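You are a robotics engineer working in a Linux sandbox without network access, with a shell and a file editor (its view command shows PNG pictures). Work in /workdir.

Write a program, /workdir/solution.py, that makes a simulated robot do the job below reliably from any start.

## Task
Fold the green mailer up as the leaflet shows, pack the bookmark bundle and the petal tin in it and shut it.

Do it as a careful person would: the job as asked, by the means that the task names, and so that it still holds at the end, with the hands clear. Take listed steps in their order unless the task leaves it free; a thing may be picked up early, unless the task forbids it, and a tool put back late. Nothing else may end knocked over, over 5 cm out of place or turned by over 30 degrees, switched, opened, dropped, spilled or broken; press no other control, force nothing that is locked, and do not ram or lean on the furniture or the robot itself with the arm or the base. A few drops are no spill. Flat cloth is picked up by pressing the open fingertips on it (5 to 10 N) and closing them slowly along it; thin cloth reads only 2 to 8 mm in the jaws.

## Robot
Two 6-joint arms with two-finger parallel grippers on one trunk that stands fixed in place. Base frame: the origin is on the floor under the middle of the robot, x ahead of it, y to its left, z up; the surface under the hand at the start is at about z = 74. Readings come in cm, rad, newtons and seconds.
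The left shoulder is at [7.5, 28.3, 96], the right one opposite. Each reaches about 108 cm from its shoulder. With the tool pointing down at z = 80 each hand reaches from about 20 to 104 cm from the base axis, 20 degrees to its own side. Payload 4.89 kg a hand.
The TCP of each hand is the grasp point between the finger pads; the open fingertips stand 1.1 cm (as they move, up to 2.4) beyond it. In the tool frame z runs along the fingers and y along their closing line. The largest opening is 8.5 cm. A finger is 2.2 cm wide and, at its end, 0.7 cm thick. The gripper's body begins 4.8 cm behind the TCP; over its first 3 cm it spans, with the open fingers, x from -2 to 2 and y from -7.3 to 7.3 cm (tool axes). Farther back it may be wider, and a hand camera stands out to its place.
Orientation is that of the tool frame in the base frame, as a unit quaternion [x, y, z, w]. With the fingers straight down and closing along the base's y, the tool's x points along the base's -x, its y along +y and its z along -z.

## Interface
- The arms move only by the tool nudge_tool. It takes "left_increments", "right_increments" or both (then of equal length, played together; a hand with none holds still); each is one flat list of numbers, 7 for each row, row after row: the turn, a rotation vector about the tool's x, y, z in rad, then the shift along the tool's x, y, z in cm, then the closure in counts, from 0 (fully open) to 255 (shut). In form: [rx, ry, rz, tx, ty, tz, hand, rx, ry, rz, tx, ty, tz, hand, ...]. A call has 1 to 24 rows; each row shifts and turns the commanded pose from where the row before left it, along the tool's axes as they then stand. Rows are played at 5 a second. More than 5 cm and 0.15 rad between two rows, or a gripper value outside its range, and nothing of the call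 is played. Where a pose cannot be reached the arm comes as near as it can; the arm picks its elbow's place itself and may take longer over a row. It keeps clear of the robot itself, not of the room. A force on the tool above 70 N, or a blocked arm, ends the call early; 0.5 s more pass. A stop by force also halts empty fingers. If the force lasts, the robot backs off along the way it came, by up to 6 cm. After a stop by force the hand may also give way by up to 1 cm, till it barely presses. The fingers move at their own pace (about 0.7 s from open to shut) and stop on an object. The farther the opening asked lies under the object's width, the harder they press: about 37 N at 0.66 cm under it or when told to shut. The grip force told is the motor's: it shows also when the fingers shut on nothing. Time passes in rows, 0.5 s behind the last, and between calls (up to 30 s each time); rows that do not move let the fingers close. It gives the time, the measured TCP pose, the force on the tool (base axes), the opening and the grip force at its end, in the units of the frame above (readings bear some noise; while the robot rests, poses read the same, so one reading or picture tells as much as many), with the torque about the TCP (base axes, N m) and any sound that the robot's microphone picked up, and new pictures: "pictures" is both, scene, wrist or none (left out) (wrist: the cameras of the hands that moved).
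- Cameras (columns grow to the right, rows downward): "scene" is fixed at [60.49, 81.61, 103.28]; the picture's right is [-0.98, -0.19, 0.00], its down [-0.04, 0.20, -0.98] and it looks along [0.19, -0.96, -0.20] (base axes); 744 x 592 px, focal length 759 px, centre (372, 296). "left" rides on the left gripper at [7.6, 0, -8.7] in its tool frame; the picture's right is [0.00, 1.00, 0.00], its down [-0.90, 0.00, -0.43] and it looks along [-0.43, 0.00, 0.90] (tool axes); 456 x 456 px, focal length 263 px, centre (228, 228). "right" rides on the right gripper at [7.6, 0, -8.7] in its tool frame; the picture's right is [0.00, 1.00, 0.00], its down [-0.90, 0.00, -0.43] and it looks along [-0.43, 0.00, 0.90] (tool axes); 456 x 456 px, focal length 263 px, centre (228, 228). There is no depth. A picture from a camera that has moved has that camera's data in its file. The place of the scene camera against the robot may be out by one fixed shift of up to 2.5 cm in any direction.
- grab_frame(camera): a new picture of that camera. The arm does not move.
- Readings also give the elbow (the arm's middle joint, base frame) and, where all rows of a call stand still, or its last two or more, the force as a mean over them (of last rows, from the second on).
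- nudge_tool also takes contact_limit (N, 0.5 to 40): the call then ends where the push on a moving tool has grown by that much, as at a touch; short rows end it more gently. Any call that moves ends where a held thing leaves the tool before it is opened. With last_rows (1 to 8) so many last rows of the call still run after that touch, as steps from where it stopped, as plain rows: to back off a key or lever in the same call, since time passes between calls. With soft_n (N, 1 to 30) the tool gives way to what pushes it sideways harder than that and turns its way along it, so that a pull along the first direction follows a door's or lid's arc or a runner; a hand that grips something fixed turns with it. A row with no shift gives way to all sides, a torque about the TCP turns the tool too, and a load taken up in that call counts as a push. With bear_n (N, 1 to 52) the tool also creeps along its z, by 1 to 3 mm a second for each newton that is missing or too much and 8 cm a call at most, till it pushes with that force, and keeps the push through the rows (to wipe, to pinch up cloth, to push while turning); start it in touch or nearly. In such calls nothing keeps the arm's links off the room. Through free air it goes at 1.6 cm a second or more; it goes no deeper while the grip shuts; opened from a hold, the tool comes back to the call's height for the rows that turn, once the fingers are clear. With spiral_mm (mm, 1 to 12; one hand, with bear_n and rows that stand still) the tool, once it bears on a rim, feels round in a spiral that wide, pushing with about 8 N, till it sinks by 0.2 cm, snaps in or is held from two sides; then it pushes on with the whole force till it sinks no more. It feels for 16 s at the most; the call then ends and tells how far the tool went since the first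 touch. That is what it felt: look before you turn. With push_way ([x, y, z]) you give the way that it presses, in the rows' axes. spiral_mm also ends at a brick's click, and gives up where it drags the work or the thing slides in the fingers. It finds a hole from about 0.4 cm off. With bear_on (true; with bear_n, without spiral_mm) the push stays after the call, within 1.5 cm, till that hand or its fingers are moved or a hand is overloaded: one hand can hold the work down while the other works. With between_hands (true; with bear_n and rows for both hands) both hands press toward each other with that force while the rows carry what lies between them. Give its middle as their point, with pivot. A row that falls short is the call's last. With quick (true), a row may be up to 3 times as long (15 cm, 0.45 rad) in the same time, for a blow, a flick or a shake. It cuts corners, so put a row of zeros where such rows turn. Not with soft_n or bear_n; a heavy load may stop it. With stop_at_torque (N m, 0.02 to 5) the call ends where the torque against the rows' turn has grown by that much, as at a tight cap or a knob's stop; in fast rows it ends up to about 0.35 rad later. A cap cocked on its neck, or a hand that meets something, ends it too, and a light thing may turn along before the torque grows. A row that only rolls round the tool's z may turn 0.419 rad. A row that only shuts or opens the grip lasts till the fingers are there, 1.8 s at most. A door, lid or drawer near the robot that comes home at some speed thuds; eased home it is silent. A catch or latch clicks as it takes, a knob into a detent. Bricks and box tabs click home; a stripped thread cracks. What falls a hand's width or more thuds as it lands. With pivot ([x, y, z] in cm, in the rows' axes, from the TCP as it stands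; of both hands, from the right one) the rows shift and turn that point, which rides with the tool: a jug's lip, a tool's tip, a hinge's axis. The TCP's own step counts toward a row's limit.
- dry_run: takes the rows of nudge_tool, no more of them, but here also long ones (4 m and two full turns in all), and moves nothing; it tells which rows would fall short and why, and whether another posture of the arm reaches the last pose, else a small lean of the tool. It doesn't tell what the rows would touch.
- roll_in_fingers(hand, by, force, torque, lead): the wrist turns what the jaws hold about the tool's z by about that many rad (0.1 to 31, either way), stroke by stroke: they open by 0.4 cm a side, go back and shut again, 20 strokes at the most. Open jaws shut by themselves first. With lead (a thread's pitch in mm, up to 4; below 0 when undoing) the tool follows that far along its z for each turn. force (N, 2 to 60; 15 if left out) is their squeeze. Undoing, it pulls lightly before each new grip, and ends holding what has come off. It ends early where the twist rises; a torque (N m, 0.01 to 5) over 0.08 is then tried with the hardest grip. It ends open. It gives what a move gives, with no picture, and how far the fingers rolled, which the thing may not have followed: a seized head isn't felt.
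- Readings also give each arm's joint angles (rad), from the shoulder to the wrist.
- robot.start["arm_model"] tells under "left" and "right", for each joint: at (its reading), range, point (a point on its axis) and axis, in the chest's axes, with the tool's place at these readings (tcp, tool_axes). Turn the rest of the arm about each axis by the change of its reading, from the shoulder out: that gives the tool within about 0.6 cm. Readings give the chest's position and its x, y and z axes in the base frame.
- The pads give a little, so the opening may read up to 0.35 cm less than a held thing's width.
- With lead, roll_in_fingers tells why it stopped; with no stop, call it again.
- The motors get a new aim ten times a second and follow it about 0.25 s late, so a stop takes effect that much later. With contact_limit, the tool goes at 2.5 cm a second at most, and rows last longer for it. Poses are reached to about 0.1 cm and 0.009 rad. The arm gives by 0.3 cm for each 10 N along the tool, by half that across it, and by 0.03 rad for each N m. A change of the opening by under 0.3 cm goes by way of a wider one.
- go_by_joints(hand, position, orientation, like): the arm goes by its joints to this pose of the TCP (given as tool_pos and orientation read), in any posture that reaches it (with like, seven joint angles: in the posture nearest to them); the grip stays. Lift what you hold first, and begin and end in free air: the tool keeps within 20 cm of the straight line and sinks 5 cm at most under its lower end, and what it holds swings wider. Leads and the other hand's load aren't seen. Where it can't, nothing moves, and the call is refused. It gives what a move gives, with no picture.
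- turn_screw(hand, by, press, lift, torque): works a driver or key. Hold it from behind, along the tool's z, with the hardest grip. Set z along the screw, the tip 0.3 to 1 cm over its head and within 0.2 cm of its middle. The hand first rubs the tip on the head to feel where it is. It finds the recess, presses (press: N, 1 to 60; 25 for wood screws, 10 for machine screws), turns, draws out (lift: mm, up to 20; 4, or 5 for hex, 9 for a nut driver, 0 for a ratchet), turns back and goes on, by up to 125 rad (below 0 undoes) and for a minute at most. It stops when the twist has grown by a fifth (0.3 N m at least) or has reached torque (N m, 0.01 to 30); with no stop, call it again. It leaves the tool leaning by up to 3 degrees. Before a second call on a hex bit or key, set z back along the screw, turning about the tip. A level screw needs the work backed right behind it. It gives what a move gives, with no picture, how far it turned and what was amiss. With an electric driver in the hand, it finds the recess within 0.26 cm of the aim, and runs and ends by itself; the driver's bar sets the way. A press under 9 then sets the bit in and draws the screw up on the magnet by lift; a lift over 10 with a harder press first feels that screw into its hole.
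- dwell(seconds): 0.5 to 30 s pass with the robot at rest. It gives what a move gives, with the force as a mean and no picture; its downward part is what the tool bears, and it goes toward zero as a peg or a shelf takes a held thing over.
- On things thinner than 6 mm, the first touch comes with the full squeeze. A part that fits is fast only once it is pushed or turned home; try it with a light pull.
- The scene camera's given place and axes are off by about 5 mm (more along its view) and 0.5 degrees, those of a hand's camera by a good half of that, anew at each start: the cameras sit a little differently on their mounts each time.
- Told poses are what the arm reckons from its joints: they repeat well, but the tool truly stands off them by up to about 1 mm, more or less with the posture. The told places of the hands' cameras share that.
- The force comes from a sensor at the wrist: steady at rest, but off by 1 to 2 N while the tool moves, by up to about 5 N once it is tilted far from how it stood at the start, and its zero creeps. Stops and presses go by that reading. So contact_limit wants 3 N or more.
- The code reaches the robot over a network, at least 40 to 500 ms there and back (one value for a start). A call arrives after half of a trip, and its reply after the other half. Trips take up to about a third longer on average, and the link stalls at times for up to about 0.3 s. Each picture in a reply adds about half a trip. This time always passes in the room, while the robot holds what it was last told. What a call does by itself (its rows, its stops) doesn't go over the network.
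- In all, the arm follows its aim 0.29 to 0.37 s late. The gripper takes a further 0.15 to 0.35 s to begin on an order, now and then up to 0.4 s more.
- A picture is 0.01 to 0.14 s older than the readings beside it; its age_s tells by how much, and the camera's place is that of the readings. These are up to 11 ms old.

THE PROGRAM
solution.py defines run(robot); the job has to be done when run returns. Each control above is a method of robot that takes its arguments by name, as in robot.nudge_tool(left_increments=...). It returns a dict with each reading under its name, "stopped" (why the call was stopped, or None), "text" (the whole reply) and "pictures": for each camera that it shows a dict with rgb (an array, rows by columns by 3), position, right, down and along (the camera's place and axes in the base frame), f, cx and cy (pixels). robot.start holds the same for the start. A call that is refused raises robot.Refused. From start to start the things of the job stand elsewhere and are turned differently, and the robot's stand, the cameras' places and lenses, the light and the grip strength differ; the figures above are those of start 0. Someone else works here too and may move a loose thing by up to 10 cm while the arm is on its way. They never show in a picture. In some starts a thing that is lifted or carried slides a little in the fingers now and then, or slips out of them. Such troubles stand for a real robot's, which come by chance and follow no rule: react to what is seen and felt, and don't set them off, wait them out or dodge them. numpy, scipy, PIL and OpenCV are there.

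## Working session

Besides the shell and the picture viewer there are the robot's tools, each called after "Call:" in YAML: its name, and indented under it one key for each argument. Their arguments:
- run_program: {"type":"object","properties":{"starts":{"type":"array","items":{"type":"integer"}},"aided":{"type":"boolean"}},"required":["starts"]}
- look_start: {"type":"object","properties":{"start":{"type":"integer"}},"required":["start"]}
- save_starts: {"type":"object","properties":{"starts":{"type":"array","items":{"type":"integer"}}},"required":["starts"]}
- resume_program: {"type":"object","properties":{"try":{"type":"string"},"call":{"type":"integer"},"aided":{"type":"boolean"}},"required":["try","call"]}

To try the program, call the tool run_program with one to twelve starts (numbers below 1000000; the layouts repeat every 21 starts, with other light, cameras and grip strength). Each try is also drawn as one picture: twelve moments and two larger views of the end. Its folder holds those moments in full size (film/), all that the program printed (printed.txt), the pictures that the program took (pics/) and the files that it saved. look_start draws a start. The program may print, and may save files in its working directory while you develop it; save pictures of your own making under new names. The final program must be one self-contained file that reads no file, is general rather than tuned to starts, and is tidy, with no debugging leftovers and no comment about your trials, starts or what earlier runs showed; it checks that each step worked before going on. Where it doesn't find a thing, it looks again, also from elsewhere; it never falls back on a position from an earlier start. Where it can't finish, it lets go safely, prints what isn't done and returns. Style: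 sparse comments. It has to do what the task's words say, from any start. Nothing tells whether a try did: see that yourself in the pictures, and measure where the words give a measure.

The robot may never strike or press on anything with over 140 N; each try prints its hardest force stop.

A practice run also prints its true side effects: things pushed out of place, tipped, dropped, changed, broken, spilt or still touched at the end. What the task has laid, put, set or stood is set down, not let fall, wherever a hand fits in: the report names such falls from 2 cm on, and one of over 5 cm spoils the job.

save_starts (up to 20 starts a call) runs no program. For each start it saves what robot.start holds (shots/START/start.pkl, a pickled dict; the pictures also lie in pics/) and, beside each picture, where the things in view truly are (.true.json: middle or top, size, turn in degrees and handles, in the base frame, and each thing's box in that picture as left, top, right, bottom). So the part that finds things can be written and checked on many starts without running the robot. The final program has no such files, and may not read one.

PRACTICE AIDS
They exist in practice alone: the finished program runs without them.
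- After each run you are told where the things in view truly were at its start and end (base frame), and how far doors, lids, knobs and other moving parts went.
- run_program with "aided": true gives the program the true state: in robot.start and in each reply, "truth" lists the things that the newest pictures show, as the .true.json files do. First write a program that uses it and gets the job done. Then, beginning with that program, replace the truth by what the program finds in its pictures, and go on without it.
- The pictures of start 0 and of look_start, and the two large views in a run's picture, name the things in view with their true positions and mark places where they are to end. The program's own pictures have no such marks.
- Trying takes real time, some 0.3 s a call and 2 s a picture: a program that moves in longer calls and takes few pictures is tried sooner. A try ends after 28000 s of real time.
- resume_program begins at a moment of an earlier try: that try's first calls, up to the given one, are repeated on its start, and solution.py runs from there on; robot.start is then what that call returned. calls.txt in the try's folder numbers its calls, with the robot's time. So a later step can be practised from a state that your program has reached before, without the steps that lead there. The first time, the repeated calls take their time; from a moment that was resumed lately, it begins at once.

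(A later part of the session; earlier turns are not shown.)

View /workdir/tmp/a.png

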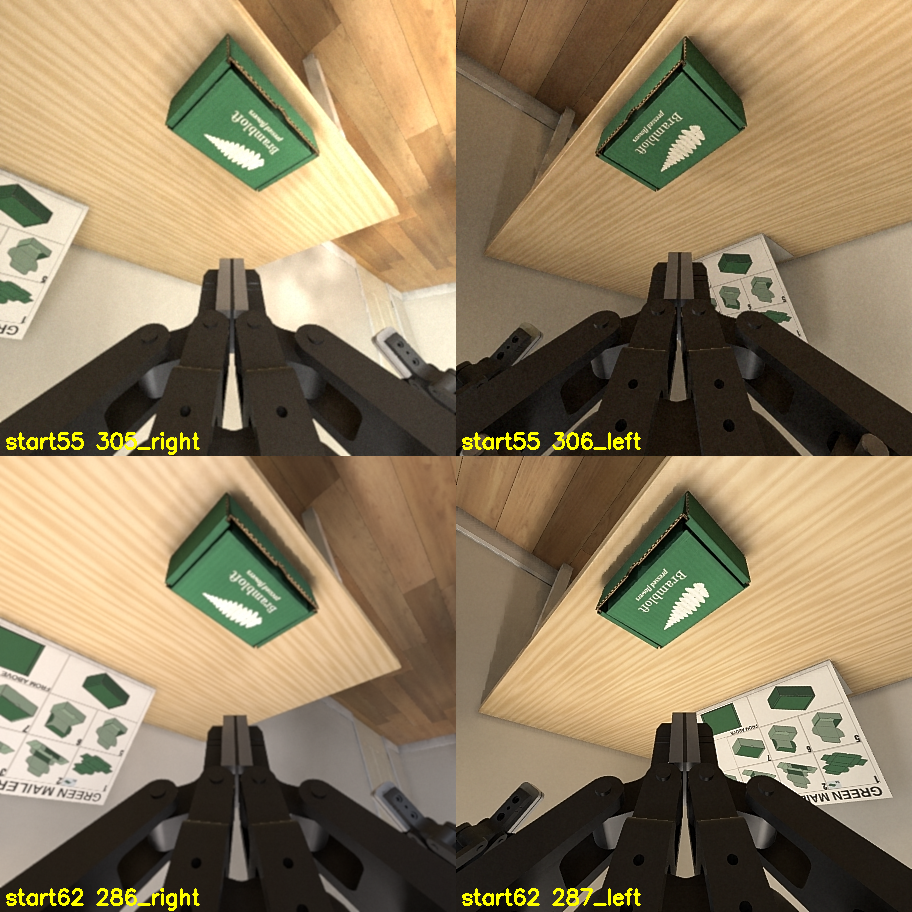

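View /workdir/runs/048_start55/film.png

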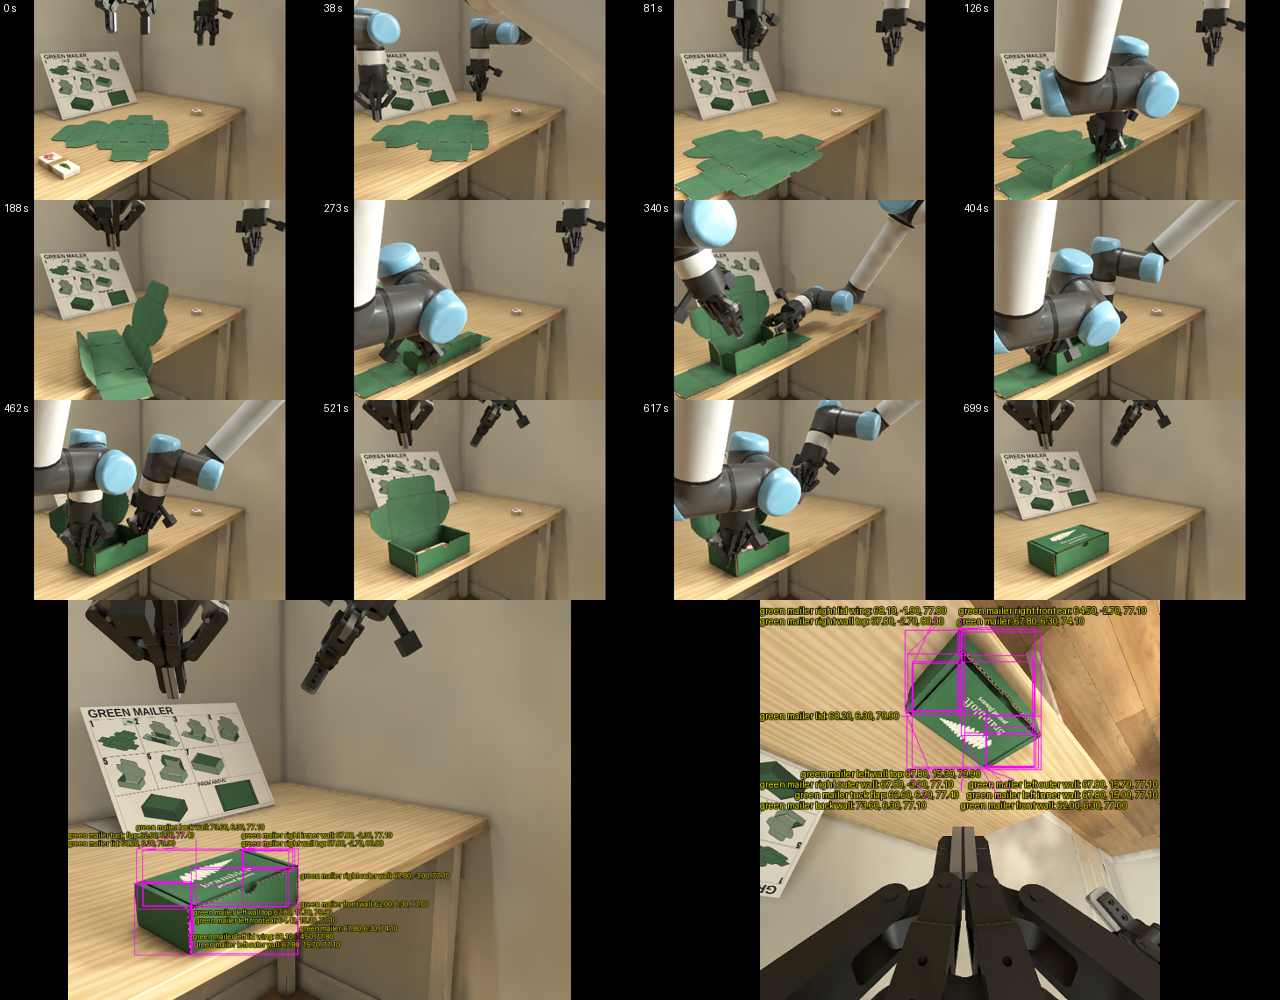

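```bash
cd /workdir/dev; ./mk ""
```

```text
(no output)
```

Call:
run_program:
  starts: [25,30,32,58,39,40,42,66,33,48]
  aided: true

```text
start 25: the program ran to its end; ended at 674 s after 240 calls; force stops 0; side effects: none; picture: runs/050_start25/film.png
truly, at the start (base frame, cm): green mailer middle [71.0, -3.9, 74.1], turned -75.0 degrees; bookmark bundle middle [91.1, 27.3, 74.8], turned -129.0 degrees; green mailer inside top [71.4, -3.8, 74.3], turned -75.0 degrees; petal tin middle [95.1, -18.8, 74.9], turned -4.0 degrees; green mailer left inner wall middle [66.1, 14.1, 74.1], turned to 0.0 degrees (shut 90.0, open 0.0); green mailer right front ear middle [65.9, -17.2, 74.1], turned to -0.0 degrees (shut 90.0, open 0.0); green mailer left wall top middle [66.9, 11.0, 74.1], turned to 0.0 degrees (shut 90.0, open 0.0); green mailer front wall middle [62.7, -6.2, 74.1], turned to 0.0 degrees (shut 90.0, open 0.0); green mailer left outer wall middle [67.7, 7.9, 74.1], turned to -0.0 degrees (shut 90.0, open 0.0); green mailer left back ear middle [76.1, 9.3, 74.1], turned to 0.0 degrees (shut 90.0, open 0.0); green mailer right outer wall middle [74.2, -15.8, 74.1], turned to -0.0 degrees (shut 90.0, open 0.0); green mailer right wall top middle [75.0, -18.9, 74.1], turned to 0.0 degrees (shut 90.0, open 0.0); green mailer right inner wall middle [75.9, -21.9, 74.1], turned to 0.0 degrees (shut 90.0, open 0.0); green mailer left lid wing middle [84.7, 10.5, 74.1], turned to 0.0 degrees (shut 90.0, open 0.0); green mailer left front ear middle [59.8, 4.9, 74.1], turned to -0.0 degrees (shut 90.0, open 0.0); green mailer right back ear middle [82.1, -12.8, 74.1], turned to 0.0 degrees (shut 90.0, open 0.0)
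truly, at the end (base frame, cm): green mailer middle [68.9, 7.0, 74.1], turned -87.0 degrees; green mailer left wall top middle [68.5, 16.0, 79.9], turned to 92.6 degrees (shut 90.0, open 0.0); green mailer right wall top middle [69.3, -2.0, 79.9], turned to 91.5 degrees (shut 90.0, open 0.0); green mailer left front ear middle [65.1, 15.9, 77.1], turned to 89.4 degrees (shut 90.0, open 0.0); green mailer left lid wing middle [68.7, 15.3, 77.9], turned to 88.8 degrees (shut 90.0, open 0.0); green mailer lid middle [69.2, 7.0, 80.0], turned to 90.8 degrees (shut 90.0, open 0.0); green mailer right front ear middle [65.9, -2.1, 77.1], turned to 89.4 degrees (shut 90.0, open 0.0); green mailer right lid wing middle [69.5, -1.2, 77.9], turned to 88.8 degrees (shut 90.0, open 0.0); green mailer left outer wall middle [68.5, 16.4, 77.1], turned to 89.5 degrees (shut 90.0, open 0.0); green mailer left inner wall middle [68.5, 15.7, 77.1], turned to 86.7 degrees (shut 90.0, open 0.0); green mailer right outer wall middle [69.3, -2.3, 77.1], turned to 89.5 degrees (shut 90.0, open 0.0); green mailer right inner wall middle [69.3, -1.6, 77.1], turned to 87.8 degrees (shut 90.0, open 0.0); green mailer tuck flap middle [63.6, 6.8, 77.5], turned to 88.0 degrees (shut 90.0, open 0.0); green mailer front wall middle [63.0, 6.8, 77.0], turned to 85.0 degrees (shut 90.0, open 0.0); green mailer back wall middle [74.6, 7.3, 77.1], turned to 88.9 degrees (shut 90.0, open 0.0)
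truly, parts that move: green mailer left inner wall turns from 90 (shut) to 0 (open) degrees: 0 at the start, 0 to 99.9 on the way, 86.7 at the end; green mailer right front ear turns from 90 (shut) to 0 (open) degrees: -0 at the start, -2.5 to 164.4 on the way, 89.4 at the end; green mailer left wall top turns from 90 (shut) to 0 (open) degrees: 0 at the start, 0 to 98.1 on the way, 92.6 at the end; green mailer front wall turns from 90 (shut) to 0 (open) degrees: 0 at the start, 0 to 135.7 on the way, 85 at the end; green mailer left outer wall turns from 90 (shut) to 0 (open) degrees: -0 at the start, -0 to 90.3 on the way, 89.5 at the end; green mailer left back ear turns from 90 (shut) to 0 (open) degrees: 0 at the start, -2 to 160.3 on the way, 89.5 at the end; green mailer right outer wall turns from 90 (shut) to 0 (open) degrees: -0 at the start, -0 to 90.3 on the way, 89.5 at the end; green mailer right wall top turns from 90 (shut) to 0 (open) degrees: 0 at the start, 0 to 98.2 on the way, 91.5 at the end

start 30: the program ran to its end; ended at 722 s after 281 calls; force stops 0; side effects: none; picture: runs/050_start30/film.png
truly, at the start (base frame, cm): green mailer middle [77.0, 7.1, 74.1], turned -64.0 degrees; bookmark bundle middle [69.4, 30.4, 74.8], turned 18.0 degrees; green mailer inside top [77.4, 7.2, 74.3], turned -64.0 degrees; petal tin middle [76.3, -25.9, 74.9], turned 119.0 degrees; green mailer left inner wall middle [68.8, 23.8, 74.1], turned to 0.0 degrees (shut 90.0, open 0.0); green mailer left wall top middle [70.2, 21.0, 74.1], turned to 0.0 degrees (shut 90.0, open 0.0); green mailer left outer wall middle [71.6, 18.1, 74.1], turned to -0.0 degrees (shut 90.0, open 0.0); green mailer left front ear middle [64.4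, 13.6, 74.1], turned to -0.0 degrees (shut 90.0, open 0.0); green mailer left back ear middle [79.5, 21.1, 74.1], turned to 0.0 degrees (shut 90.0, open 0.0); green mailer left lid wing middle [87.7, 23.9, 74.1], turned to 0.0 degrees (shut 90.0, open 0.0); green mailer front wall middle [69.4, 3.3, 74.1], turned to 0.0 degrees (shut 90.0, open 0.0); green mailer back wall middle [84.7, 10.9, 74.1], turned to -0.0 degrees (shut 90.0, open 0.0); green mailer lid middle [92.2, 14.6, 74.1], turned to -0.0 degrees (shut 90.0, open 0.0)
truly, at the end (base frame, cm): green mailer middle [68.7, 6.3, 74.1], turned -90.0 degrees; green mailer left wall top middle [68.7, 15.3, 80.0], turned to 90.0 degrees (shut 90.0, open 0.0); green mailer right wall top middle [68.7, -2.8, 80.0], turned to 89.0 degrees (shut 90.0, open 0.0); green mailer left front ear middle [65.3, 15.3, 77.1], turned to 89.4 degrees (shut 90.0, open 0.0); green mailer right front ear middle [65.3, -2.8, 77.1], turned to 89.4 degrees (shut 90.0, open 0.0); green mailer lid middle [69.2, 6.3, 80.0], turned to 92.8 degrees (shut 90.0, open 0.0); green mailer left lid wing middle [69.1, 14.5, 77.8], turned to 88.8 degrees (shut 90.0, open 0.0); green mailer right lid wing middle [69.1, -2.0, 77.8], turned to 88.8 degrees (shut 90.0, open 0.0); green mailer left outer wall middle [68.7, 15.6, 77.1], turned to 89.5 degrees (shut 90.0, open 0.0); green mailer right outer wall middle [68.7, -3.1, 77.1], turned to 89.5 degrees (shut 90.0, open 0.0); green mailer left inner wall middle [68.7, 14.9, 77.1], turned to 89.3 degrees (shut 90.0, open 0.0); green mailer right inner wall middle [68.7, -2.4, 77.1], turned to 90.3 degrees (shut 90.0, open 0.0); green mailer tuck flap middle [63.5, 6.3, 77.5], turned to 85.7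 degrees (shut 90.0, open 0.0); green mailer front wall middle [62.8, 6.3, 77.0], turned to 85.3 degrees (shut 90.0, open 0.0); green mailer back wall middle [74.5, 6.3, 77.1], turned to 86.8 degrees (shut 90.0, open 0.0)
truly, parts that move: green mailer left inner wall turns from 90 (shut) to 0 (open) degrees: 0 at the start, 0 to 110.6 on the way, 89.3 at the end; green mailer left wall top turns from 90 (shut) to 0 (open) degrees: 0 at the start, 0 to 93.9 on the way, 90 at the end; green mailer left outer wall turns from 90 (shut) to 0 (open) degrees: -0 at the start, -0.1 to 90.4 on the way, 89.5 at the end; green mailer left front ear turns from 90 (shut) to 0 (open) degrees: -0 at the start, -1.4 to 169.7 on the way, 89.4 at the end; green mailer left back ear turns from 90 (shut) to 0 (open) degrees: 0 at the start, -2.1 to 162.3 on the way, 89.5 at the end; green mailer left lid wing turns from 90 (shut) to 0 (open) degrees: 0 at the start, 0 to 171.3 on the way, 88.8 at the end; green mailer front wall turns from 90 (shut) to 0 (open) degrees: 0 at the start, 0 to 135 on the way, 85.3 at the end; green mailer back wall turns from 90 (shut) to 0 (open) degrees: -0 at the start, -0 to 135.8 on the way, 86.8 at the end

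start 32: the program ran to its end; ended at 663 s after 242 calls; force stops 0; side effects: none; picture: runs/050_start32/film.png
truly, at the start (base frame, cm): green mailer middle [76.8, 3.0, 74.1], turned -117.0 degrees; bookmark bundle middle [93.3, 24.7, 74.8], turned -15.0 degrees; green mailer inside top [77.1, 2.8, 74.3], turned -117.0 degrees; petal tin middle [82.6, -30.6, 74.9], turned -135.0 degrees; green mailer left front ear middle [74.5, 17.1, 74.1], turned to -0.0 degrees (shut 90.0, open 0.0); green mailer right inner wall middle [68.3, -13.6, 74.1], turned to 0.0 degrees (shut 90.0, open 0.0); green mailer right front ear middle [64.1, -3.4, 74.1], turned to -0.0 degrees (shut 90.0, open 0.0); green mailer right wall top middle [69.7, -10.8, 74.1], turned to 0.0 degrees (shut 90.0, open 0.0); green mailer right outer wall middle [71.2, -7.9, 74.1], turned to -0.0 degrees (shut 90.0, open 0.0); green mailer left inner wall middle [85.2, 19.7, 74.1], turned to 0.0 degrees (shut 90.0, open 0.0); green mailer front wall middle [69.2, 6.9, 74.1], turned to 0.0 degrees (shut 90.0, open 0.0); green mailer left wall top middle [83.8, 16.8, 74.1], turned to 0.0 degrees (shut 90.0, open 0.0); green mailer left outer wall middle [82.3, 13.9, 74.1], turned to -0.0 degrees (shut 90.0, open 0.0); green mailer right back ear middle [79.1, -11.0, 74.1], turned to 0.0 degrees (shut 90.0, open 0.0)
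truly, at the end (base frame, cm): green mailer middle [69.2, 6.7, 74.1], turned -88.0 degrees; bookmark bundle middle [69.6, 7.0, 75.1], turned -89.0 degrees; green mailer left wall top middle [69.0, 15.7, 79.9], turned to 91.1 degrees (shut 90.0, open 0.0); green mailer right wall top middle [69.5, -2.3, 80.0], turned to 89.2 degrees (shut 90.0, open 0.0); green mailer left front ear middle [65.6, 15.6, 77.1], turned to 89.5 degrees (shut 90.0, open 0.0); green mailer left lid wing middle [69.4, 14.9, 77.9], turned to 90.6 degrees (shut 90.0, open 0.0); green mailer lid middle [69.8, 6.7, 80.0], turned to 92.9 degrees (shut 90.0, open 0.0); green mailer right front ear middle [66.1, -2.4, 77.1], turned to 89.5 degrees (shut 90.0, open 0.0); green mailer right lid wing middle [69.9, -1.5, 77.9], turned to 90.4 degrees (shut 90.0, open 0.0); green mailer left outer wall middle [69.0, 16.1, 77.1], turned to 89.5 degrees (shut 90.0, open 0.0); green mailer left inner wall middle [69.0, 15.4, 77.1], turned to 88.2 degrees (shut 90.0, open 0.0); green mailer right outer wall middle [69.5, -2.6, 77.1], turned to 89.5 degrees (shut 90.0, open 0.0); green mailer right inner wall middle [69.5, -1.9, 77.1], turned to 90.1 degrees (shut 90.0, open 0.0); green mailer tuck flap middle [64.1, 6.6, 77.6], turned to 85.5 degrees (shut 90.0, open 0.0); green mailer front wall middle [63.4, 6.6, 77.0], turned to 86.0 degrees (shut 90.0, open 0.0); green mailer back wall middle [75.1, 6.9, 77.1], turned to 86.0 degrees (shut 90.0, open 0.0)
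truly, parts that move: green mailer left front ear turns from 90 (shut) to 0 (open) degrees: -0 at the start, -2.7 to 165.9 on the way, 89.5 at the end; green mailer right inner wall turns from 90 (shut) to 0 (open) degrees: 0 at the start, 0 to 107.5 on the way, 90.1 at the end; green mailer right front ear turns from 90 (shut) to 0 (open) degrees: -0 at the start, -2.7 to 166.5 on the way, 89.5 at the end; green mailer right wall top turns from 90 (shut) to 0 (open) degrees: 0 at the start, 0 to 98.3 on the way, 89.2 at the end; green mailer right outer wall turns from 90 (shut) to 0 (open) degrees: -0 at the start, -0 to 90.4 on the way, 89.5 at the end; green mailer left inner wall turns from 90 (shut) to 0 (open) degrees: 0 at the start, 0 to 109.4 on the way, 88.2 at the end; green mailer front wall turns from 90 (shut) to 0 (open) degrees: 0 at the start, 0 to 135.9 on the way, 86 at the end; green mailer left wall top turns from 90 (shut) to 0 (open) degrees: 0 at the start, 0 to 98 on the way, 91.1 at the end

start 58: the program ran to its end; ended at 735 s after 263 calls; force stops 0; side effects: none; picture: runs/050_start58/film.png
truly, at the start (base frame, cm): green mailer middle [79.9, -8.3, 74.1], turned 151.0 degrees; bookmark bundle middle [90.5, 26.9, 74.8], turned 2.0 degrees; green mailer inside top [79.7, -8.6, 74.3], turned 151.0 degrees; petal tin middle [102.5, -30.6, 74.9], turned 178.0 degrees; green mailer right front ear middle [73.9, 4.6, 74.1], turned to -0.0 degrees (shut 90.0, open 0.0); green mailer right inner wall middle [63.6, 0.7, 74.1], turned to -0.0 degrees (shut 90.0, open 0.0); green mailer right wall top middle [66.3, -0.8, 74.1], turned to -0.0 degrees (shut 90.0, open 0.0)
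truly, at the end (base frame, cm): green mailer middle [73.7, 5.7, 74.1], turned -93.0 degrees; green mailer right wall top middle [73.2, -3.3, 79.9], turned to 91.6 degrees (shut 90.0, open 0.0); green mailer left wall top middle [74.2, 14.7, 79.9], turned to 92.3 degrees (shut 90.0, open 0.0); green mailer right front ear middle [69.8, -3.1, 77.1], turned to 89.5 degrees (shut 90.0, open 0.0); green mailer right lid wing middle [73.6, -2.6, 77.9], turned to 88.9 degrees (shut 90.0, open 0.0); green mailer lid middle [74.2, 5.7, 80.1], turned to 92.4 degrees (shut 90.0, open 0.0); green mailer left front ear middle [70.8, 14.9, 77.1], turned to 89.5 degrees (shut 90.0, open 0.0); green mailer left lid wing middle [74.5, 13.9, 77.9], turned to 88.8 degrees (shut 90.0, open 0.0); green mailer right outer wall middle [73.2, -3.6, 77.1], turned to 89.5 degrees (shut 90.0, open 0.0); green mailer right inner wall middle [73.2, -2.9, 77.1], turned to 87.7 degrees (shut 90.0, open 0.0); green mailer left outer wall middle [74.2, 15.0, 77.1], turned to 89.5 degrees (shut 90.0, open 0.0); green mailer left inner wall middle [74.2, 14.3, 77.1], turned to 87.0 degrees (shut 90.0, open 0.0); green mailer tuck flap middle [68.5, 6.0, 77.6], turned to 85.9 degrees (shut 90.0, open 0.0); green mailer front wall middle [67.8, 6.0, 77.0], turned to 85.9 degrees (shut 90.0, open 0.0); green mailer back wall middle [79.5, 5.4, 77.1], turned to 86.3 degrees (shut 90.0, open 0.0)
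truly, parts that move: green mailer right front ear turns from 90 (shut) to 0 (open) degrees: -0 at the start, -0.6 to 164.4 on the way, 89.5 at the end; green mailer right inner wall turns from 90 (shut) to 0 (open) degrees: -0 at the start, -0 to 108.1 on the way, 87.7 at the end; green mailer right wall top turns from 90 (shut) to 0 (open) degrees: -0 at the start, -0.4 to 98.1 on the way, 91.6 at the end; green mailer lid turns from 90 (shut) to 0 (open) degrees: -0 at the start, -5.3 to 92.4 on the way, 92.4 at the end; green mailer back wall turns from 90 (shut) to 0 (open) degrees: -0 at the start, -0.6 to 136.4 on the way, 86.3 at the end; green mailer right lid wing turns from 90 (shut) to 0 (open) degrees: 0 at the start, 0 to 172 on the way, 88.9 at the end; green mailer right back ear turns from 90 (shut) to 0 (open) degrees: 0 at the start, -2.9 to 162.2 on the way, 89.5 at the end; green mailer tuck flap turns from 90 (shut) to 0 (open) degrees: -0 at the start, -0 to 103.2 on the way, 85.9 at the end

start 39: the program ran to its end; ended at 743 s after 261 calls; force stops 0; side effects: none; picture: runs/050_start39/film.png
truly, at the start (base frame, cm): green mailer middle [73.3, 1.3, 74.1], turned -110.0 degrees; bookmark bundle middle [79.6, 31.5, 74.8], turned -143.0 degrees; green mailer inside top [73.6, 1.1, 74.3], turned -110.0 degrees; petal tin middle [81.0, -24.0, 74.9], turned 85.0 degrees; green mailer right inner wall middle [67.0, -16.3, 74.1], turned to 0.0 degrees (shut 90.0, open 0.0); green mailer right wall top middle [68.1, -13.3, 74.1], turned to 0.0 degrees (shut 90.0, open 0.0); green mailer right front ear middle [61.5, -6.7, 74.1], turned to -0.0 degrees (shut 90.0, open 0.0); green mailer left front ear middle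 [69.2, 14.9, 74.1], turned to -0.0 degrees (shut 90.0, open 0.0); green mailer right outer wall middle [69.2, -10.3, 74.1], turned to -0.0 degrees (shut 90.0, open 0.0); green mailer front wall middle [65.2, 4.1, 74.1], turned to 0.0 degrees (shut 90.0, open 0.0); green mailer right back ear middle [77.4, -12.4, 74.1], turned to 0.0 degrees (shut 90.0, open 0.0); green mailer left wall top middle [78.4, 15.9, 74.1], turned to 0.0 degrees (shut 90.0, open 0.0); green mailer left inner wall middle [79.5, 18.9, 74.1], turned to 0.0 degrees (shut 90.0, open 0.0); green mailer left outer wall middle [77.4, 12.8, 74.1], turned to -0.0 degrees (shut 90.0, open 0.0); green mailer right lid wing middle [85.9, -14.2, 74.1], turned to 0.0 degrees (shut 90.0, open 0.0)
truly, at the end (base frame, cm): green mailer middle [70.6, 6.7, 74.1], turned -87.0 degrees; green mailer left wall top middle [70.2, 15.8, 79.9], turned to 91.6 degrees (shut 90.0, open 0.0); green mailer right wall top middle [71.0, -2.3, 79.9], turned to 90.5 degrees (shut 90.0, open 0.0); green mailer left front ear middle [66.8, 15.6, 77.1], turned to 89.4 degrees (shut 90.0, open 0.0); green mailer left lid wing middle [70.6, 15.0, 77.9], turned to 89.7 degrees (shut 90.0, open 0.0); green mailer lid middle [71.1, 6.8, 80.0], turned to 92.5 degrees (shut 90.0, open 0.0); green mailer right front ear middle [67.6, -2.4, 77.1], turned to 89.4 degrees (shut 90.0, open 0.0); green mailer right lid wing middle [71.3, -1.5, 77.9], turned to 88.8 degrees (shut 90.0, open 0.0); green mailer left outer wall middle [70.2, 16.1, 77.1], turned to 89.5 degrees (shut 90.0, open 0.0); green mailer left inner wall middle [70.2, 15.4, 77.1], turned to 87.7 degrees (shut 90.0, open 0.0); green mailer right outer wall middle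 [71.0, -2.6, 77.1], turned to 89.5 degrees (shut 90.0, open 0.0); green mailer right inner wall middle [71.0, -1.9, 77.1], turned to 88.7 degrees (shut 90.0, open 0.0); green mailer tuck flap middle [65.4, 6.5, 77.5], turned to 85.9 degrees (shut 90.0, open 0.0); green mailer front wall middle [64.7, 6.5, 77.0], turned to 85.1 degrees (shut 90.0, open 0.0); green mailer back wall middle [76.4, 7.0, 77.1], turned to 86.8 degrees (shut 90.0, open 0.0)
truly, parts that move: green mailer right inner wall turns from 90 (shut) to 0 (open) degrees: 0 at the start, 0 to 106.4 on the way, 88.7 at the end; green mailer right wall top turns from 90 (shut) to 0 (open) degrees: 0 at the start, 0 to 98 on the way, 90.5 at the end; green mailer right front ear turns from 90 (shut) to 0 (open) degrees: -0 at the start, -2.7 to 164.8 on the way, 89.4 at the end; green mailer left front ear turns from 90 (shut) to 0 (open) degrees: -0 at the start, -2.7 to 160.9 on the way, 89.4 at the end; green mailer right outer wall turns from 90 (shut) to 0 (open) degrees: -0 at the start, -0 to 90.4 on the way, 89.5 at the end; green mailer front wall turns from 90 (shut) to 0 (open) degrees: 0 at the start, -0.3 to 135.9 on the way, 85.1 at the end; green mailer right back ear turns from 90 (shut) to 0 (open) degrees: 0 at the start, -1.9 to 160.7 on the way, 89.5 at the end; green mailer left wall top turns from 90 (shut) to 0 (open) degrees: 0 at the start, 0 to 97.9 on the way, 91.6 at the end

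start 40: the program ran to its end; ended at 695 s after 265 calls; force stops 0; side effects: none; picture: runs/050_start40/film.png
truly, at the start (base frame, cm): green mailer middle [76.1, -2.7, 74.1], turned -74.0 degrees; bookmark bundle middle [85.8, 28.3, 74.8], turned -77.0 degrees; green mailer inside top [76.5, -2.6, 74.3], turned -74.0 degrees; petal tin middle [72.7, -30.5, 74.9], turned -31.0 degrees; green mailer right front ear middle [71.2, -16.1, 74.1], turned to -0.0 degrees (shut 90.0, open 0.0); green mailer right inner wall middle [81.2, -20.7, 74.1], turned to 0.0 degrees (shut 90.0, open 0.0); green mailer right wall top middle [80.3, -17.6, 74.1], turned to 0.0 degrees (shut 90.0, open 0.0); green mailer right outer wall middle [79.5, -14.5, 74.1], turned to -0.0 degrees (shut 90.0, open 0.0); green mailer front wall middle [67.9, -5.1, 74.1], turned to 0.0 degrees (shut 90.0, open 0.0); green mailer right back ear middle [87.3, -11.5, 74.1], turned to 0.0 degrees (shut 90.0, open 0.0); green mailer back wall middle [84.3, -0.4, 74.1], turned to -0.0 degrees (shut 90.0, open 0.0); green mailer left front ear middle [64.8, 6.0, 74.1], turned to -0.0 degrees (shut 90.0, open 0.0); green mailer right lid wing middle [95.3, -8.0, 74.1], turned to 0.0 degrees (shut 90.0, open 0.0)
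truly, at the end (base frame, cm): green mailer middle [68.8, 6.2, 74.1], turned -90.0 degrees; green mailer left wall top middle [68.8, 15.2, 80.0], turned to 89.8 degrees (shut 90.0, open 0.0); green mailer right wall top middle [68.7, -2.8, 80.0], turned to 86.3 degrees (shut 90.0, open 0.0); green mailer left front ear middle [65.5, 15.2, 77.0], turned to 89.5 degrees (shut 90.0, open 0.0); green mailer lid middle [69.5, 6.2, 79.8], turned to 96.6 degrees (shut 90.0, open 0.0); green mailer right front ear middle [65.4, -2.8, 77.0], turned to 89.5 degrees (shut 90.0, open 0.0); green mailer left lid wing middle [69.5, 14.4, 77.7], turned to 90.2 degrees (shut 90.0, open 0.0); green mailer right lid wing middle [69.4, -2.0, 77.7], turned to 90.3 degrees (shut 90.0, open 0.0); green mailer left outer wall middle [68.8, 15.5, 77.1], turned to 89.5 degrees (shut 90.0, open 0.0); green mailer left inner wall middle [68.8, 14.8, 77.1], turned to 89.5 degrees (shut 90.0, open 0.0); green mailer right inner wall middle [68.7, -2.5, 77.1], turned to 93.0 degrees (shut 90.0, open 0.0); green mailer right outer wall middle [68.7, -3.2, 77.1], turned to 89.5 degrees (shut 90.0, open 0.0); green mailer tuck flap middle [63.7, 6.2, 77.2], turned to 82.0 degrees (shut 90.0, open 0.0); green mailer front wall middle [63.0, 6.2, 77.0], turned to 86.9 degrees (shut 90.0, open 0.0); green mailer back wall middle [74.7, 6.1, 77.1], turned to 84.2 degrees (shut 90.0, open 0.0)
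truly, parts that move: green mailer right front ear turns from 90 (shut) to 0 (open) degrees: -0 at the start, -3.6 to 160.9 on the way, 89.5 at the end; green mailer right inner wall turns from 90 (shut) to 0 (open) degrees: 0 at the start, 0 to 108.3 on the way, 93 at the end; green mailer right wall top turns from 90 (shut) to 0 (open) degrees: 0 at the start, 0 to 91.6 on the way, 86.3 at the end; green mailer right outer wall turns from 90 (shut) to 0 (open) degrees: -0 at the start, -0 to 90.4 on the way, 89.5 at the end; green mailer front wall turns from 90 (shut) to 0 (open) degrees: 0 at the start, 0 to 136.5 on the way, 86.9 at the end; green mailer right back ear turns from 90 (shut) to 0 (open) degrees: 0 at the start, -2.5 to 162.9 on the way, 89.4 at the end; green mailer back wall turns from 90 (shut) to 0 (open) degrees: -0 at the start, -0.2 to 136.2 on the way, 84.2 at the end; green mailer left front ear turns from 90 (shut) to 0 (open) degrees: -0 at the start, -3.6 to 167.6 on the way, 89.5 at the end

start 42: the program ran to its end; ended at 665 s after 236 calls; force stops 0; side effects: none; picture: runs/050_start42/film.png
truly, at the start (base frame, cm): green mailer middle [78.6, 5.4, 74.1], turned -137.0 degrees; bookmark bundle middle [74.5, 26.1, 74.8], turned -166.0 degrees; green mailer inside top [78.8, 5.1, 74.3], turned -137.0 degrees; petal tin middle [86.8, -25.2, 74.9], turned -115.0 degrees; green mailer right inner wall middle [64.8, -7.2, 74.1], turned to 0.0 degrees (shut 90.0, open 0.0); green mailer right wall top middle [67.2, -5.0, 74.1], turned to 0.0 degrees (shut 90.0, open 0.0); green mailer right back ear middle [75.8, -8.5, 74.1], turned to 0.0 degrees (shut 90.0, open 0.0); green mailer right outer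 wall middle [69.5, -2.9, 74.1], turned to -0.0 degrees (shut 90.0, open 0.0); green mailer right lid wing middle [82.5, -14.1, 74.1], turned to 0.0 degrees (shut 90.0, open 0.0); green mailer front wall middle [72.8, 11.7, 74.1], turned to 0.0 degrees (shut 90.0, open 0.0); green mailer right front ear middle [64.4, 3.9, 74.1], turned to -0.0 degrees (shut 90.0, open 0.0); green mailer left front ear middle [81.3, 19.4, 74.1], turned to -0.0 degrees (shut 90.0, open 0.0); green mailer back wall middle [84.4, -0.9, 74.1], turned to -0.0 degrees (shut 90.0, open 0.0); green mailer lid middle [90.0, -7.1, 74.1], turned to -0.0 degrees (shut 90.0, open 0.0); green mailer left outer wall middle [87.6, 13.7, 74.1], turned to -0.0 degrees (shut 90.0, open 0.0)
truly, at the end (base frame, cm): green mailer middle [69.6, 6.5, 74.1], turned -89.0 degrees; green mailer left wall top middle [69.5, 15.5, 79.9], turned to 92.7 degrees (shut 90.0, open 0.0); green mailer right wall top middle [69.8, -2.5, 79.9], turned to 91.1 degrees (shut 90.0, open 0.0); green mailer lid middle [70.0, 6.5, 80.0], turned to 90.8 degrees (shut 90.0, open 0.0); green mailer right front ear middle [66.4, -2.6, 77.1], turned to 89.4 degrees (shut 90.0, open 0.0); green mailer left front ear middle [66.0, 15.5, 77.1], turned to 89.4 degrees (shut 90.0, open 0.0); green mailer left lid wing middle [69.7, 14.7, 77.9], turned to 89.6 degrees (shut 90.0, open 0.0); green mailer right lid wing middle [70.0, -1.7, 77.9], turned to 88.8 degrees (shut 90.0, open 0.0); green mailer left outer wall middle [69.5, 15.9, 77.1], turned to 89.5 degrees (shut 90.0, open 0.0); green mailer right outer wall middle [69.8, -2.9, 77.1], turned to 89.5 degrees (shut 90.0, open 0.0); green mailer left inner wall middle [69.5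, 15.1, 77.1], turned to 86.6 degrees (shut 90.0, open 0.0); green mailer right inner wall middle [69.8, -2.1, 77.1], turned to 88.2 degrees (shut 90.0, open 0.0); green mailer tuck flap middle [64.4, 6.4, 77.6], turned to 87.7 degrees (shut 90.0, open 0.0); green mailer front wall middle [63.7, 6.4, 77.0], turned to 85.0 degrees (shut 90.0, open 0.0); green mailer back wall middle [75.4, 6.6, 77.1], turned to 88.1 degrees (shut 90.0, open 0.0)
truly, parts that move: green mailer right inner wall turns from 90 (shut) to 0 (open) degrees: 0 at the start, 0 to 108.1 on the way, 88.2 at the end; green mailer right wall top turns from 90 (shut) to 0 (open) degrees: 0 at the start, 0 to 98.2 on the way, 91.1 at the end; green mailer right back ear turns from 90 (shut) to 0 (open) degrees: 0 at the start, -2.7 to 162.8 on the way, 89.5 at the end; green mailer right outer wall turns from 90 (shut) to 0 (open) degrees: -0 at the start, -0.1 to 90.3 on the way, 89.5 at the end; green mailer right lid wing turns from 90 (shut) to 0 (open) degrees: 0 at the start, 0 to 169.2 on the way, 88.8 at the end; green mailer front wall turns from 90 (shut) to 0 (open) degrees: 0 at the start, -0.2 to 136.1 on the way, 85 at the end; green mailer right front ear turns from 90 (shut) to 0 (open) degrees: -0 at the start, -3.1 to 166.2 on the way, 89.4 at the end; green mailer left front ear turns from 90 (shut) to 0 (open) degrees: -0 at the start, -3.1 to 164.4 on the way, 89.4 at the end

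start 66: the program ran to its end; ended at 752 s after 246 calls; force stops 0; side effects: none; picture: runs/050_start66/film.png
truly, at the start (base frame, cm): green mailer middle [80.2, -22.5, 74.1], turned 22.0 degrees; bookmark bundle middle [79.6, 24.1, 74.8], turned 62.0 degrees; green mailer inside top [80.1, -22.1, 74.3], turned 22.0 degrees; petal tin middle [75.2, -43.4, 74.9], turned 10.0 degrees; green mailer left inner wall middle [63.0, -29.6, 74.1], turned to 0.0 degrees (shut 90.0, open 0.0); green mailer left wall top middle [65.9, -28.4, 74.1], turned to 0.0 degrees (shut 90.0, open 0.0); green mailer left outer wall middle [68.9, -27.1, 74.1], turned to -0.0 degrees (shut 90.0, open 0.0); green mailer left back ear middle [66.4, -19.1, 74.1], turned to 0.0 degrees (shut 90.0, open 0.0); green mailer left front ear middle [72.8, -34.6, 74.1], turned to -0.0 degrees (shut 90.0, open 0.0); green mailer left lid wing middle [64.2, -10.7, 74.1], turned to 0.0 degrees (shut 90.0, open 0.0); green mailer tuck flap middle [70.8, 0.6, 74.1], turned to -0.0 degrees (shut 90.0, open 0.0); green mailer back wall middle [77.0, -14.6, 74.1], turned to -0.0 degrees (shut 90.0, open 0.0); green mailer lid middle [73.8, -6.8, 74.1], turned to -0.0 degrees (shut 90.0, open 0.0); green mailer front wall middle [83.5, -30.4, 74.1], turned to 0.0 degrees (shut 90.0, open 0.0); green mailer right lid wing middle [83.3, -2.8, 74.1], turned to 0.0 degrees (shut 90.0, open 0.0)
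truly, at the end (base frame, cm): green mailer middle [69.3, 5.8, 74.1], turned -90.0 degrees; green mailer right wall top middle [69.3, -3.3, 80.0], turned to 90.4 degrees (shut 90.0, open 0.0); green mailer left wall top middle [69.3, 14.8, 79.9], turned to 91.0 degrees (shut 90.0, open 0.0); green mailer right front ear middle [65.9, -3.3, 77.1], turned to 89.4 degrees (shut 90.0, open 0.0); green mailer lid middle [69.9, 5.8, 80.1], turned to 92.7 degrees (shut 90.0, open 0.0); green mailer right lid wing middle [69.7, -2.4, 78.0], turned to 89.9 degrees (shut 90.0, open 0.0); green mailer left front ear middle [65.8, 14.8, 77.1], turned to 89.4 degrees (shut 90.0, open 0.0); green mailer left lid wing middle [69.7, 13.9, 78.0], turned to 91.1 degrees (shut 90.0, open 0.0); green mailer right outer wall middle [69.3, -3.6, 77.1], turned to 89.5 degrees (shut 90.0, open 0.0); green mailer right inner wall middle [69.3, -2.9, 77.1], turned to 88.9 degrees (shut 90.0, open 0.0); green mailer left outer wall middle [69.3, 15.1, 77.1], turned to 89.5 degrees (shut 90.0, open 0.0); green mailer left inner wall middle [69.3, 14.4, 77.1], turned to 88.3 degrees (shut 90.0, open 0.0); green mailer tuck flap middle [64.1, 5.8, 77.8], turned to 85.1 degrees (shut 90.0, open 0.0); green mailer front wall middle [63.4, 5.7, 77.0], turned to 84.5 degrees (shut 90.0, open 0.0); green mailer back wall middle [75.2, 5.8, 77.1], turned to 85.4 degrees (shut 90.0, open 0.0)
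truly, parts that move: green mailer left inner wall turns from 90 (shut) to 0 (open) degrees: 0 at the start, 0 to 109.3 on the way, 88.3 at the end; green mailer left wall top turns from 90 (shut) to 0 (open) degrees: 0 at the start, 0 to 98.2 on the way, 91 at the end; green mailer left outer wall turns from 90 (shut) to 0 (open) degrees: -0 at the start, -0.6 to 90.4 on the way, 89.5 at the end; green mailer left back ear turns from 90 (shut) to 0 (open) degrees: 0 at the start, -1.3 to 162.3 on the way, 89.5 at the end; green mailer left front ear turns from 90 (shut) to 0 (open) degrees: -0 at the start, -3.5 to 164.5 on the way, 89.4 at the end; green mailer left lid wing turns from 90 (shut) to 0 (open) degrees: 0 at the start, 0 to 172 on the way, 91.1 at the end; green mailer tuck flap turns from 90 (shut) to 0 (open) degrees: -0 at the start, -0.3 to 103.4 on the way, 85.1 at the end; green mailer back wall turns from 90 (shut) to 0 (open) degrees: -0 at the start, -0.5 to 135.3 on the way, 85.4 at the end

start 33: the program ran to its end; ended at 700 s after 256 calls; force stops 0; side effects: none; picture: runs/050_start33/film.png
truly, at the start (base frame, cm): green mailer middle [84.5, -5.1, 74.1], turned 123.0 degrees; bookmark bundle middle [81.2, 28.7, 74.8], turned -153.0 degrees; green mailer inside top [84.1, -5.3, 74.3], turned 123.0 degrees; petal tin middle [79.5, -47.3, 74.9], turned -95.0 degrees; green mailer right inner wall middle [74.2, 10.5, 74.1], turned to 0.0 degrees (shut 90.0, open 0.0); green mailer right wall top middle [75.9, 7.9, 74.1], turned to 0.0 degrees (shut 90.0, open 0.0); green mailer right outer wall middle [77.7, 5.2, 74.1], turned to -0.0 degrees (shut 90.0, open 0.0); green mailer right back ear middle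 [71.1, -0.1, 74.1], turned to 0.0 degrees (shut 90.0, open 0.0); green mailer tuck flap middle [63.6, -18.8, 74.1], turned to -0.0 degrees (shut 90.0, open 0.0); green mailer left lid wing middle [75.9, -23.1, 74.1], turned to 0.0 degrees (shut 90.0, open 0.0); green mailer right front ear middle [85.1, 9.2, 74.1], turned to -0.0 degrees (shut 90.0, open 0.0); green mailer right lid wing middle [64.5, -5.8, 74.1], turned to 0.0 degrees (shut 90.0, open 0.0); green mailer lid middle [70.3, -14.4, 74.1], turned to -0.0 degrees (shut 90.0, open 0.0); green mailer left back ear middle [83.8, -19.3, 74.1], turned to 0.0 degrees (shut 90.0, open 0.0); green mailer back wall middle [77.3, -9.8, 74.1], turned to -0.0 degrees (shut 90.0, open 0.0); green mailer front wall middle [91.6, -0.4, 74.1], turned to 0.0 degrees (shut 90.0, open 0.0)
truly, at the end (base frame, cm): green mailer middle [74.3, 6.3, 74.1], turned -89.0 degrees; green mailer right wall top middle [74.5, -2.7, 80.0], turned to 88.6 degrees (shut 90.0, open 0.0); green mailer left wall top middle [74.1, 15.4, 79.9], turned to 92.4 degrees (shut 90.0, open 0.0); green mailer lid middle [75.0, 6.4, 80.0], turned to 94.1 degrees (shut 90.0, open 0.0); green mailer right lid wing middle [75.0, -1.9, 77.9], turned to 88.8 degrees (shut 90.0, open 0.0); green mailer left lid wing middle [74.6, 14.6, 77.9], turned to 89.8 degrees (shut 90.0, open 0.0); green mailer left front ear middle [70.8, 15.3, 77.0], turned to 89.5 degrees (shut 90.0, open 0.0); green mailer right inner wall middle [74.5, -2.3, 77.1], turned to 90.6 degrees (shut 90.0, open 0.0); green mailer right outer wall middle [74.5, -3.0, 77.1], turned to 89.5 degrees (shut 90.0, open 0.0); green mailer left outer wall middle [74.1, 15.7, 77.1], turned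 to 89.5 degrees (shut 90.0, open 0.0); green mailer left inner wall middle [74.1, 15.0, 77.1], turned to 86.8 degrees (shut 90.0, open 0.0); green mailer tuck flap middle [69.2, 6.2, 77.6], turned to 84.5 degrees (shut 90.0, open 0.0); green mailer front wall middle [68.5, 6.2, 77.0], turned to 88.0 degrees (shut 90.0, open 0.0); green mailer back wall middle [80.2, 6.5, 77.1], turned to 84.7 degrees (shut 90.0, open 0.0)
truly, parts that move: green mailer right inner wall turns from 90 (shut) to 0 (open) degrees: 0 at the start, 0 to 109.1 on the way, 90.6 at the end; green mailer right wall top turns from 90 (shut) to 0 (open) degrees: 0 at the start, -0.2 to 96.5 on the way, 88.6 at the end; green mailer right outer wall turns from 90 (shut) to 0 (open) degrees: -0 at the start, -0 to 90.4 on the way, 89.5 at the end; green mailer right back ear turns from 90 (shut) to 0 (open) degrees: 0 at the start, -2.9 to 161.5 on the way, 89.4 at the end; green mailer tuck flap turns from 90 (shut) to 0 (open) degrees: -0 at the start, -0 to 105.4 on the way, 84.5 at the end; green mailer left lid wing turns from 90 (shut) to 0 (open) degrees: 0 at the start, 0 to 172 on the way, 89.8 at the end; green mailer right front ear turns from 90 (shut) to 0 (open) degrees: -0 at the start, -3.2 to 161.9 on the way, 89.5 at the end; green mailer right lid wing turns from 90 (shut) to 0 (open) degrees: 0 at the start, 0 to 167.9 on the way, 88.8 at the end

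start 48: the program ran to its end; ended at 654 s after 254 calls; force stops 0; side effects: none; picture: runs/050_start48/film.png
truly, at the start (base frame, cm): green mailer middle [86.9, -10.1, 74.1], turned 126.0 degrees; bookmark bundle middle [84.9, 19.0, 74.8], turned -160.0 degrees; green mailer inside top [86.6, -10.4, 74.3], turned 126.0 degrees; petal tin middle [77.1, -38.5, 74.9], turned -7.0 degrees; green mailer tuck flap middle [66.6, -24.7, 74.1], turned to -0.0 degrees (shut 90.0, open 0.0); green mailer right inner wall middle [76.0, 5.0, 74.1], turned to 0.0 degrees (shut 90.0, open 0.0); green mailer right wall top middle [77.9, 2.4, 74.1], turned to 0.0 degrees (shut 90.0, open 0.0); green mailer lid middle [73.1, -20.0, 74.1], turned to -0.0 degrees (shut 90.0, open 0.0); green mailer right lid wing middle [67.0, -11.7, 74.1], turned to 0.0 degrees (shut 90.0, open 0.0); green mailer right back ear middle [73.4, -5.7, 74.1], turned to 0.0 degrees (shut 90.0, open 0.0); green mailer right outer wall middle [79.8, -0.2, 74.1], turned to -0.0 degrees (shut 90.0, open 0.0); green mailer left lid wing middle [79.1, -28.5, 74.1], turned to 0.0 degrees (shut 90.0, open 0.0); green mailer right front ear middle [87.1, 4.1, 74.1], turned to -0.0 degrees (shut 90.0, open 0.0)
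truly, at the end (base frame, cm): green mailer middle [69.6, 6.5, 74.1], turned -90.0 degrees; green mailer right wall top middle [69.7, -2.6, 80.0], turned to 90.0 degrees (shut 90.0, open 0.0); green mailer left wall top middle [69.6, 15.5, 79.9], turned to 91.4 degrees (shut 90.0, open 0.0); green mailer lid middle [70.3, 6.5, 80.0], turned to 94.3 degrees (shut 90.0, open 0.0); green mailer right front ear middle [66.4, -2.6, 77.0], turned to 89.5 degrees (shut 90.0, open 0.0); green mailer right lid wing middle [70.2, -1.8, 77.9], turned to 88.8 degrees (shut 90.0, open 0.0); green mailer left lid wing middle [70.2, 14.7, 77.9], turned to 89.2 degrees (shut 90.0, open 0.0); green mailer right outer wall middle [69.7, -2.9, 77.1], turned to 89.5 degrees (shut 90.0, open 0.0); green mailer right inner wall middle [69.7, -2.2, 77.1], turned to 89.3 degrees (shut 90.0, open 0.0); green mailer left outer wall middle [69.6, 15.8, 77.1], turned to 89.5 degrees (shut 90.0, open 0.0); green mailer left inner wall middle [69.6, 15.1, 77.1], turned to 87.9 degrees (shut 90.0, open 0.0); green mailer tuck flap middle [64.6, 6.4, 77.6], turned to 84.3 degrees (shut 90.0, open 0.0); green mailer front wall middle [63.9, 6.4, 77.0], turned to 88.2 degrees (shut 90.0, open 0.0); green mailer back wall middle [75.6, 6.5, 77.1], turned to 84.7 degrees (shut 90.0, open 0.0)
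truly, parts that move: green mailer tuck flap turns from 90 (shut) to 0 (open) degrees: -0 at the start, -0.3 to 106.2 on the way, 84.3 at the end; green mailer right inner wall turns from 90 (shut) to 0 (open) degrees: 0 at the start, 0 to 110 on the way, 89.3 at the end; green mailer right wall top turns from 90 (shut) to 0 (open) degrees: 0 at the start, -0.1 to 97.3 on the way, 90 at the end; green mailer lid turns from 90 (shut) to 0 (open) degrees: -0 at the start, -5.1 to 94.3 on the way, 94.3 at the end; green mailer right lid wing turns from 90 (shut) to 0 (open) degrees: 0 at the start, 0 to 169.3 on the way, 88.8 at the end; green mailer right back ear turns from 90 (shut) to 0 (open) degrees: 0 at the start, -3.6 to 163.3 on the way, 89.4 at the end; green mailer right outer wall turns from 90 (shut) to 0 (open) degrees: -0 at the start, -0 to 90.4 on the way, 89.5 at the end; green mailer left lid wing turns from 90 (shut) to 0 (open) degrees: 0 at the start, 0 to 171.7 on the way, 89.2 at the end
```

```bash
cd /workdir; dev/logs 050 'SETBACK|TROUBLE|NOTE|draw_near|push_lid |square_walls' 200 | grep -v 'heard: click'
```

```text
== 050_start25
#132 370s square_walls M 69.0 6.7 -89 F=87 B=89 Rfe=86 | err 0.03 0.03 0.2 Lbe+3
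#190 530s draw_near 1 -178.86779482962243 [-5.89 1.13 0]
#240 673s push_lid M 68.9 7.0 -87 L=91 T=88 Li=87 B=88 | err 0.02 0.03 -0.2 T-5 Rw-14 Lt-3 Li+3 B+3
== 050_start30
#154 394s square_walls M 68.7 6.3 -89 F=87 B=85 Rfe=84 | err -0.03 0.00 -0.3 
 #162 NOTE stopped in row 1 (right hand): the held thing left the tool
 #275 NOTE stopped in row 4 (left hand): the held thing left the tool
#281 722s push_lid M 68.7 6.3 -90 L=93 T=86 B=87 | err 0.06 -0.03 0.2 
== 050_start32
#6 10s draw_near -1 -175.14380487440994 [-2.99 0.18 0]
#138 374s square_walls M 69.3 6.4 -90 F=87 B=88 Rfe=86 | err 0.01 0.17 0.6 
#242 662s push_lid M 69.2 6.7 -88 L=93 T=86 B=86 | err 0.05 0.14 -0.2 B+3
== 050_start33
#151 409s square_walls M 74.4 6.3 -89 F=88 B=85 Rfe=83 | err -0.09 0.19 -0.4 
 #250 NOTE stopped in row 7 (left hand): the held thing left the tool
#256 699s push_lid M 74.3 6.3 -89 L=94 T=84 Li=87 B=85 | err 0.10 0.09 0.5 Rw-11 Lt-3 Li+3
== 050_start39
#132 369s square_walls M 69.9 6.3 -88 F=88 B=91 Rfe=86 | err -0.03 -0.02 0.3 
#132 369s SETBACK the walls aren't upright square_walls:28<roll_right:2 g 0.00 0.32
#158 447s square_walls M 70.2 6.5 -88 F=88 B=90 Rfe=86 | err -0.04 -0.10 0.2 
 #186 NOTE stopped in row 24 (left hand): the held thing left the tool
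 #187 NOTE stopped in row 5 (left hand): the held thing left the tool
#261 742s push_lid M 70.6 6.7 -87 L=92 T=86 B=87 | err 0.13 0.10 -0.2 T-7 Rw-13
== 050_start40
#148 386s square_walls M 69.3 6.0 -90 F=88 B=84 Rfe=83 | err 0.16 0.09 0.2 
 #210 NOTE stopped in row 12 (right hand): the held thing left the tool
#265 694s push_lid M 68.8 6.2 -90 L=97 T=82 Rt=86 Ri=93 B=85 | err 0.09 0.21 -0.5 L-3 T+3 Rw-17 Rt+3 Ri-3 Lw-16
== 050_start42
#132 374s square_walls M 69.4 6.4 -90 F=86 B=88 Rfe=87 | err -0.00 0.00 -0.1 
 #230 NOTE stopped in row 6 (left hand): the held thing left the tool
#236 664s push_lid M 69.6 6.5 -89 L=91 T=88 Li=87 B=88 | err -0.03 0.03 0.2 T-3 Lt-3 Li+3
== 050_start48
#151 388s square_walls M 69.5 6.3 -90 F=89 B=86 Rfe=82 | err -0.14 0.19 -0.0 Rfe+3 Lbe-3
 #248 NOTE stopped in row 7 (left hand): the held thing left the tool
#254 654s push_lid M 69.6 6.5 -90 L=94 T=84 B=85 | err 0.07 0.21 0.2 L-3 Rw-13 Lw-17
== 050_start58
#154 423s square_walls M 73.5 6.1 -91 F=87 B=88 Rfe=85 | err 0.11 0.20 -0.1 Lbe+3
#213 591s draw_near 1 170.62992841472462 [-12.01 7.2 0]
#263 735s push_lid M 73.7 5.7 -93 L=92 T=86 Li=87 B=87 | err 0.13 -0.14 -0.1 Rw-15 Lt-3 Li+3
== 050_start66
#143 436s square_walls M 69.0 5.9 -90 F=87 B=88 Rfe=87 | err -0.05 -0.04 -0.5 
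 #240 NOTE stopped in row 8 (left hand): the held thing left the tool
#246 750s push_lid M 69.3 5.8 -90 L=93 T=85 B=86 | err 0.10 0.04 -0.1 Rw-15 Lw-19
```

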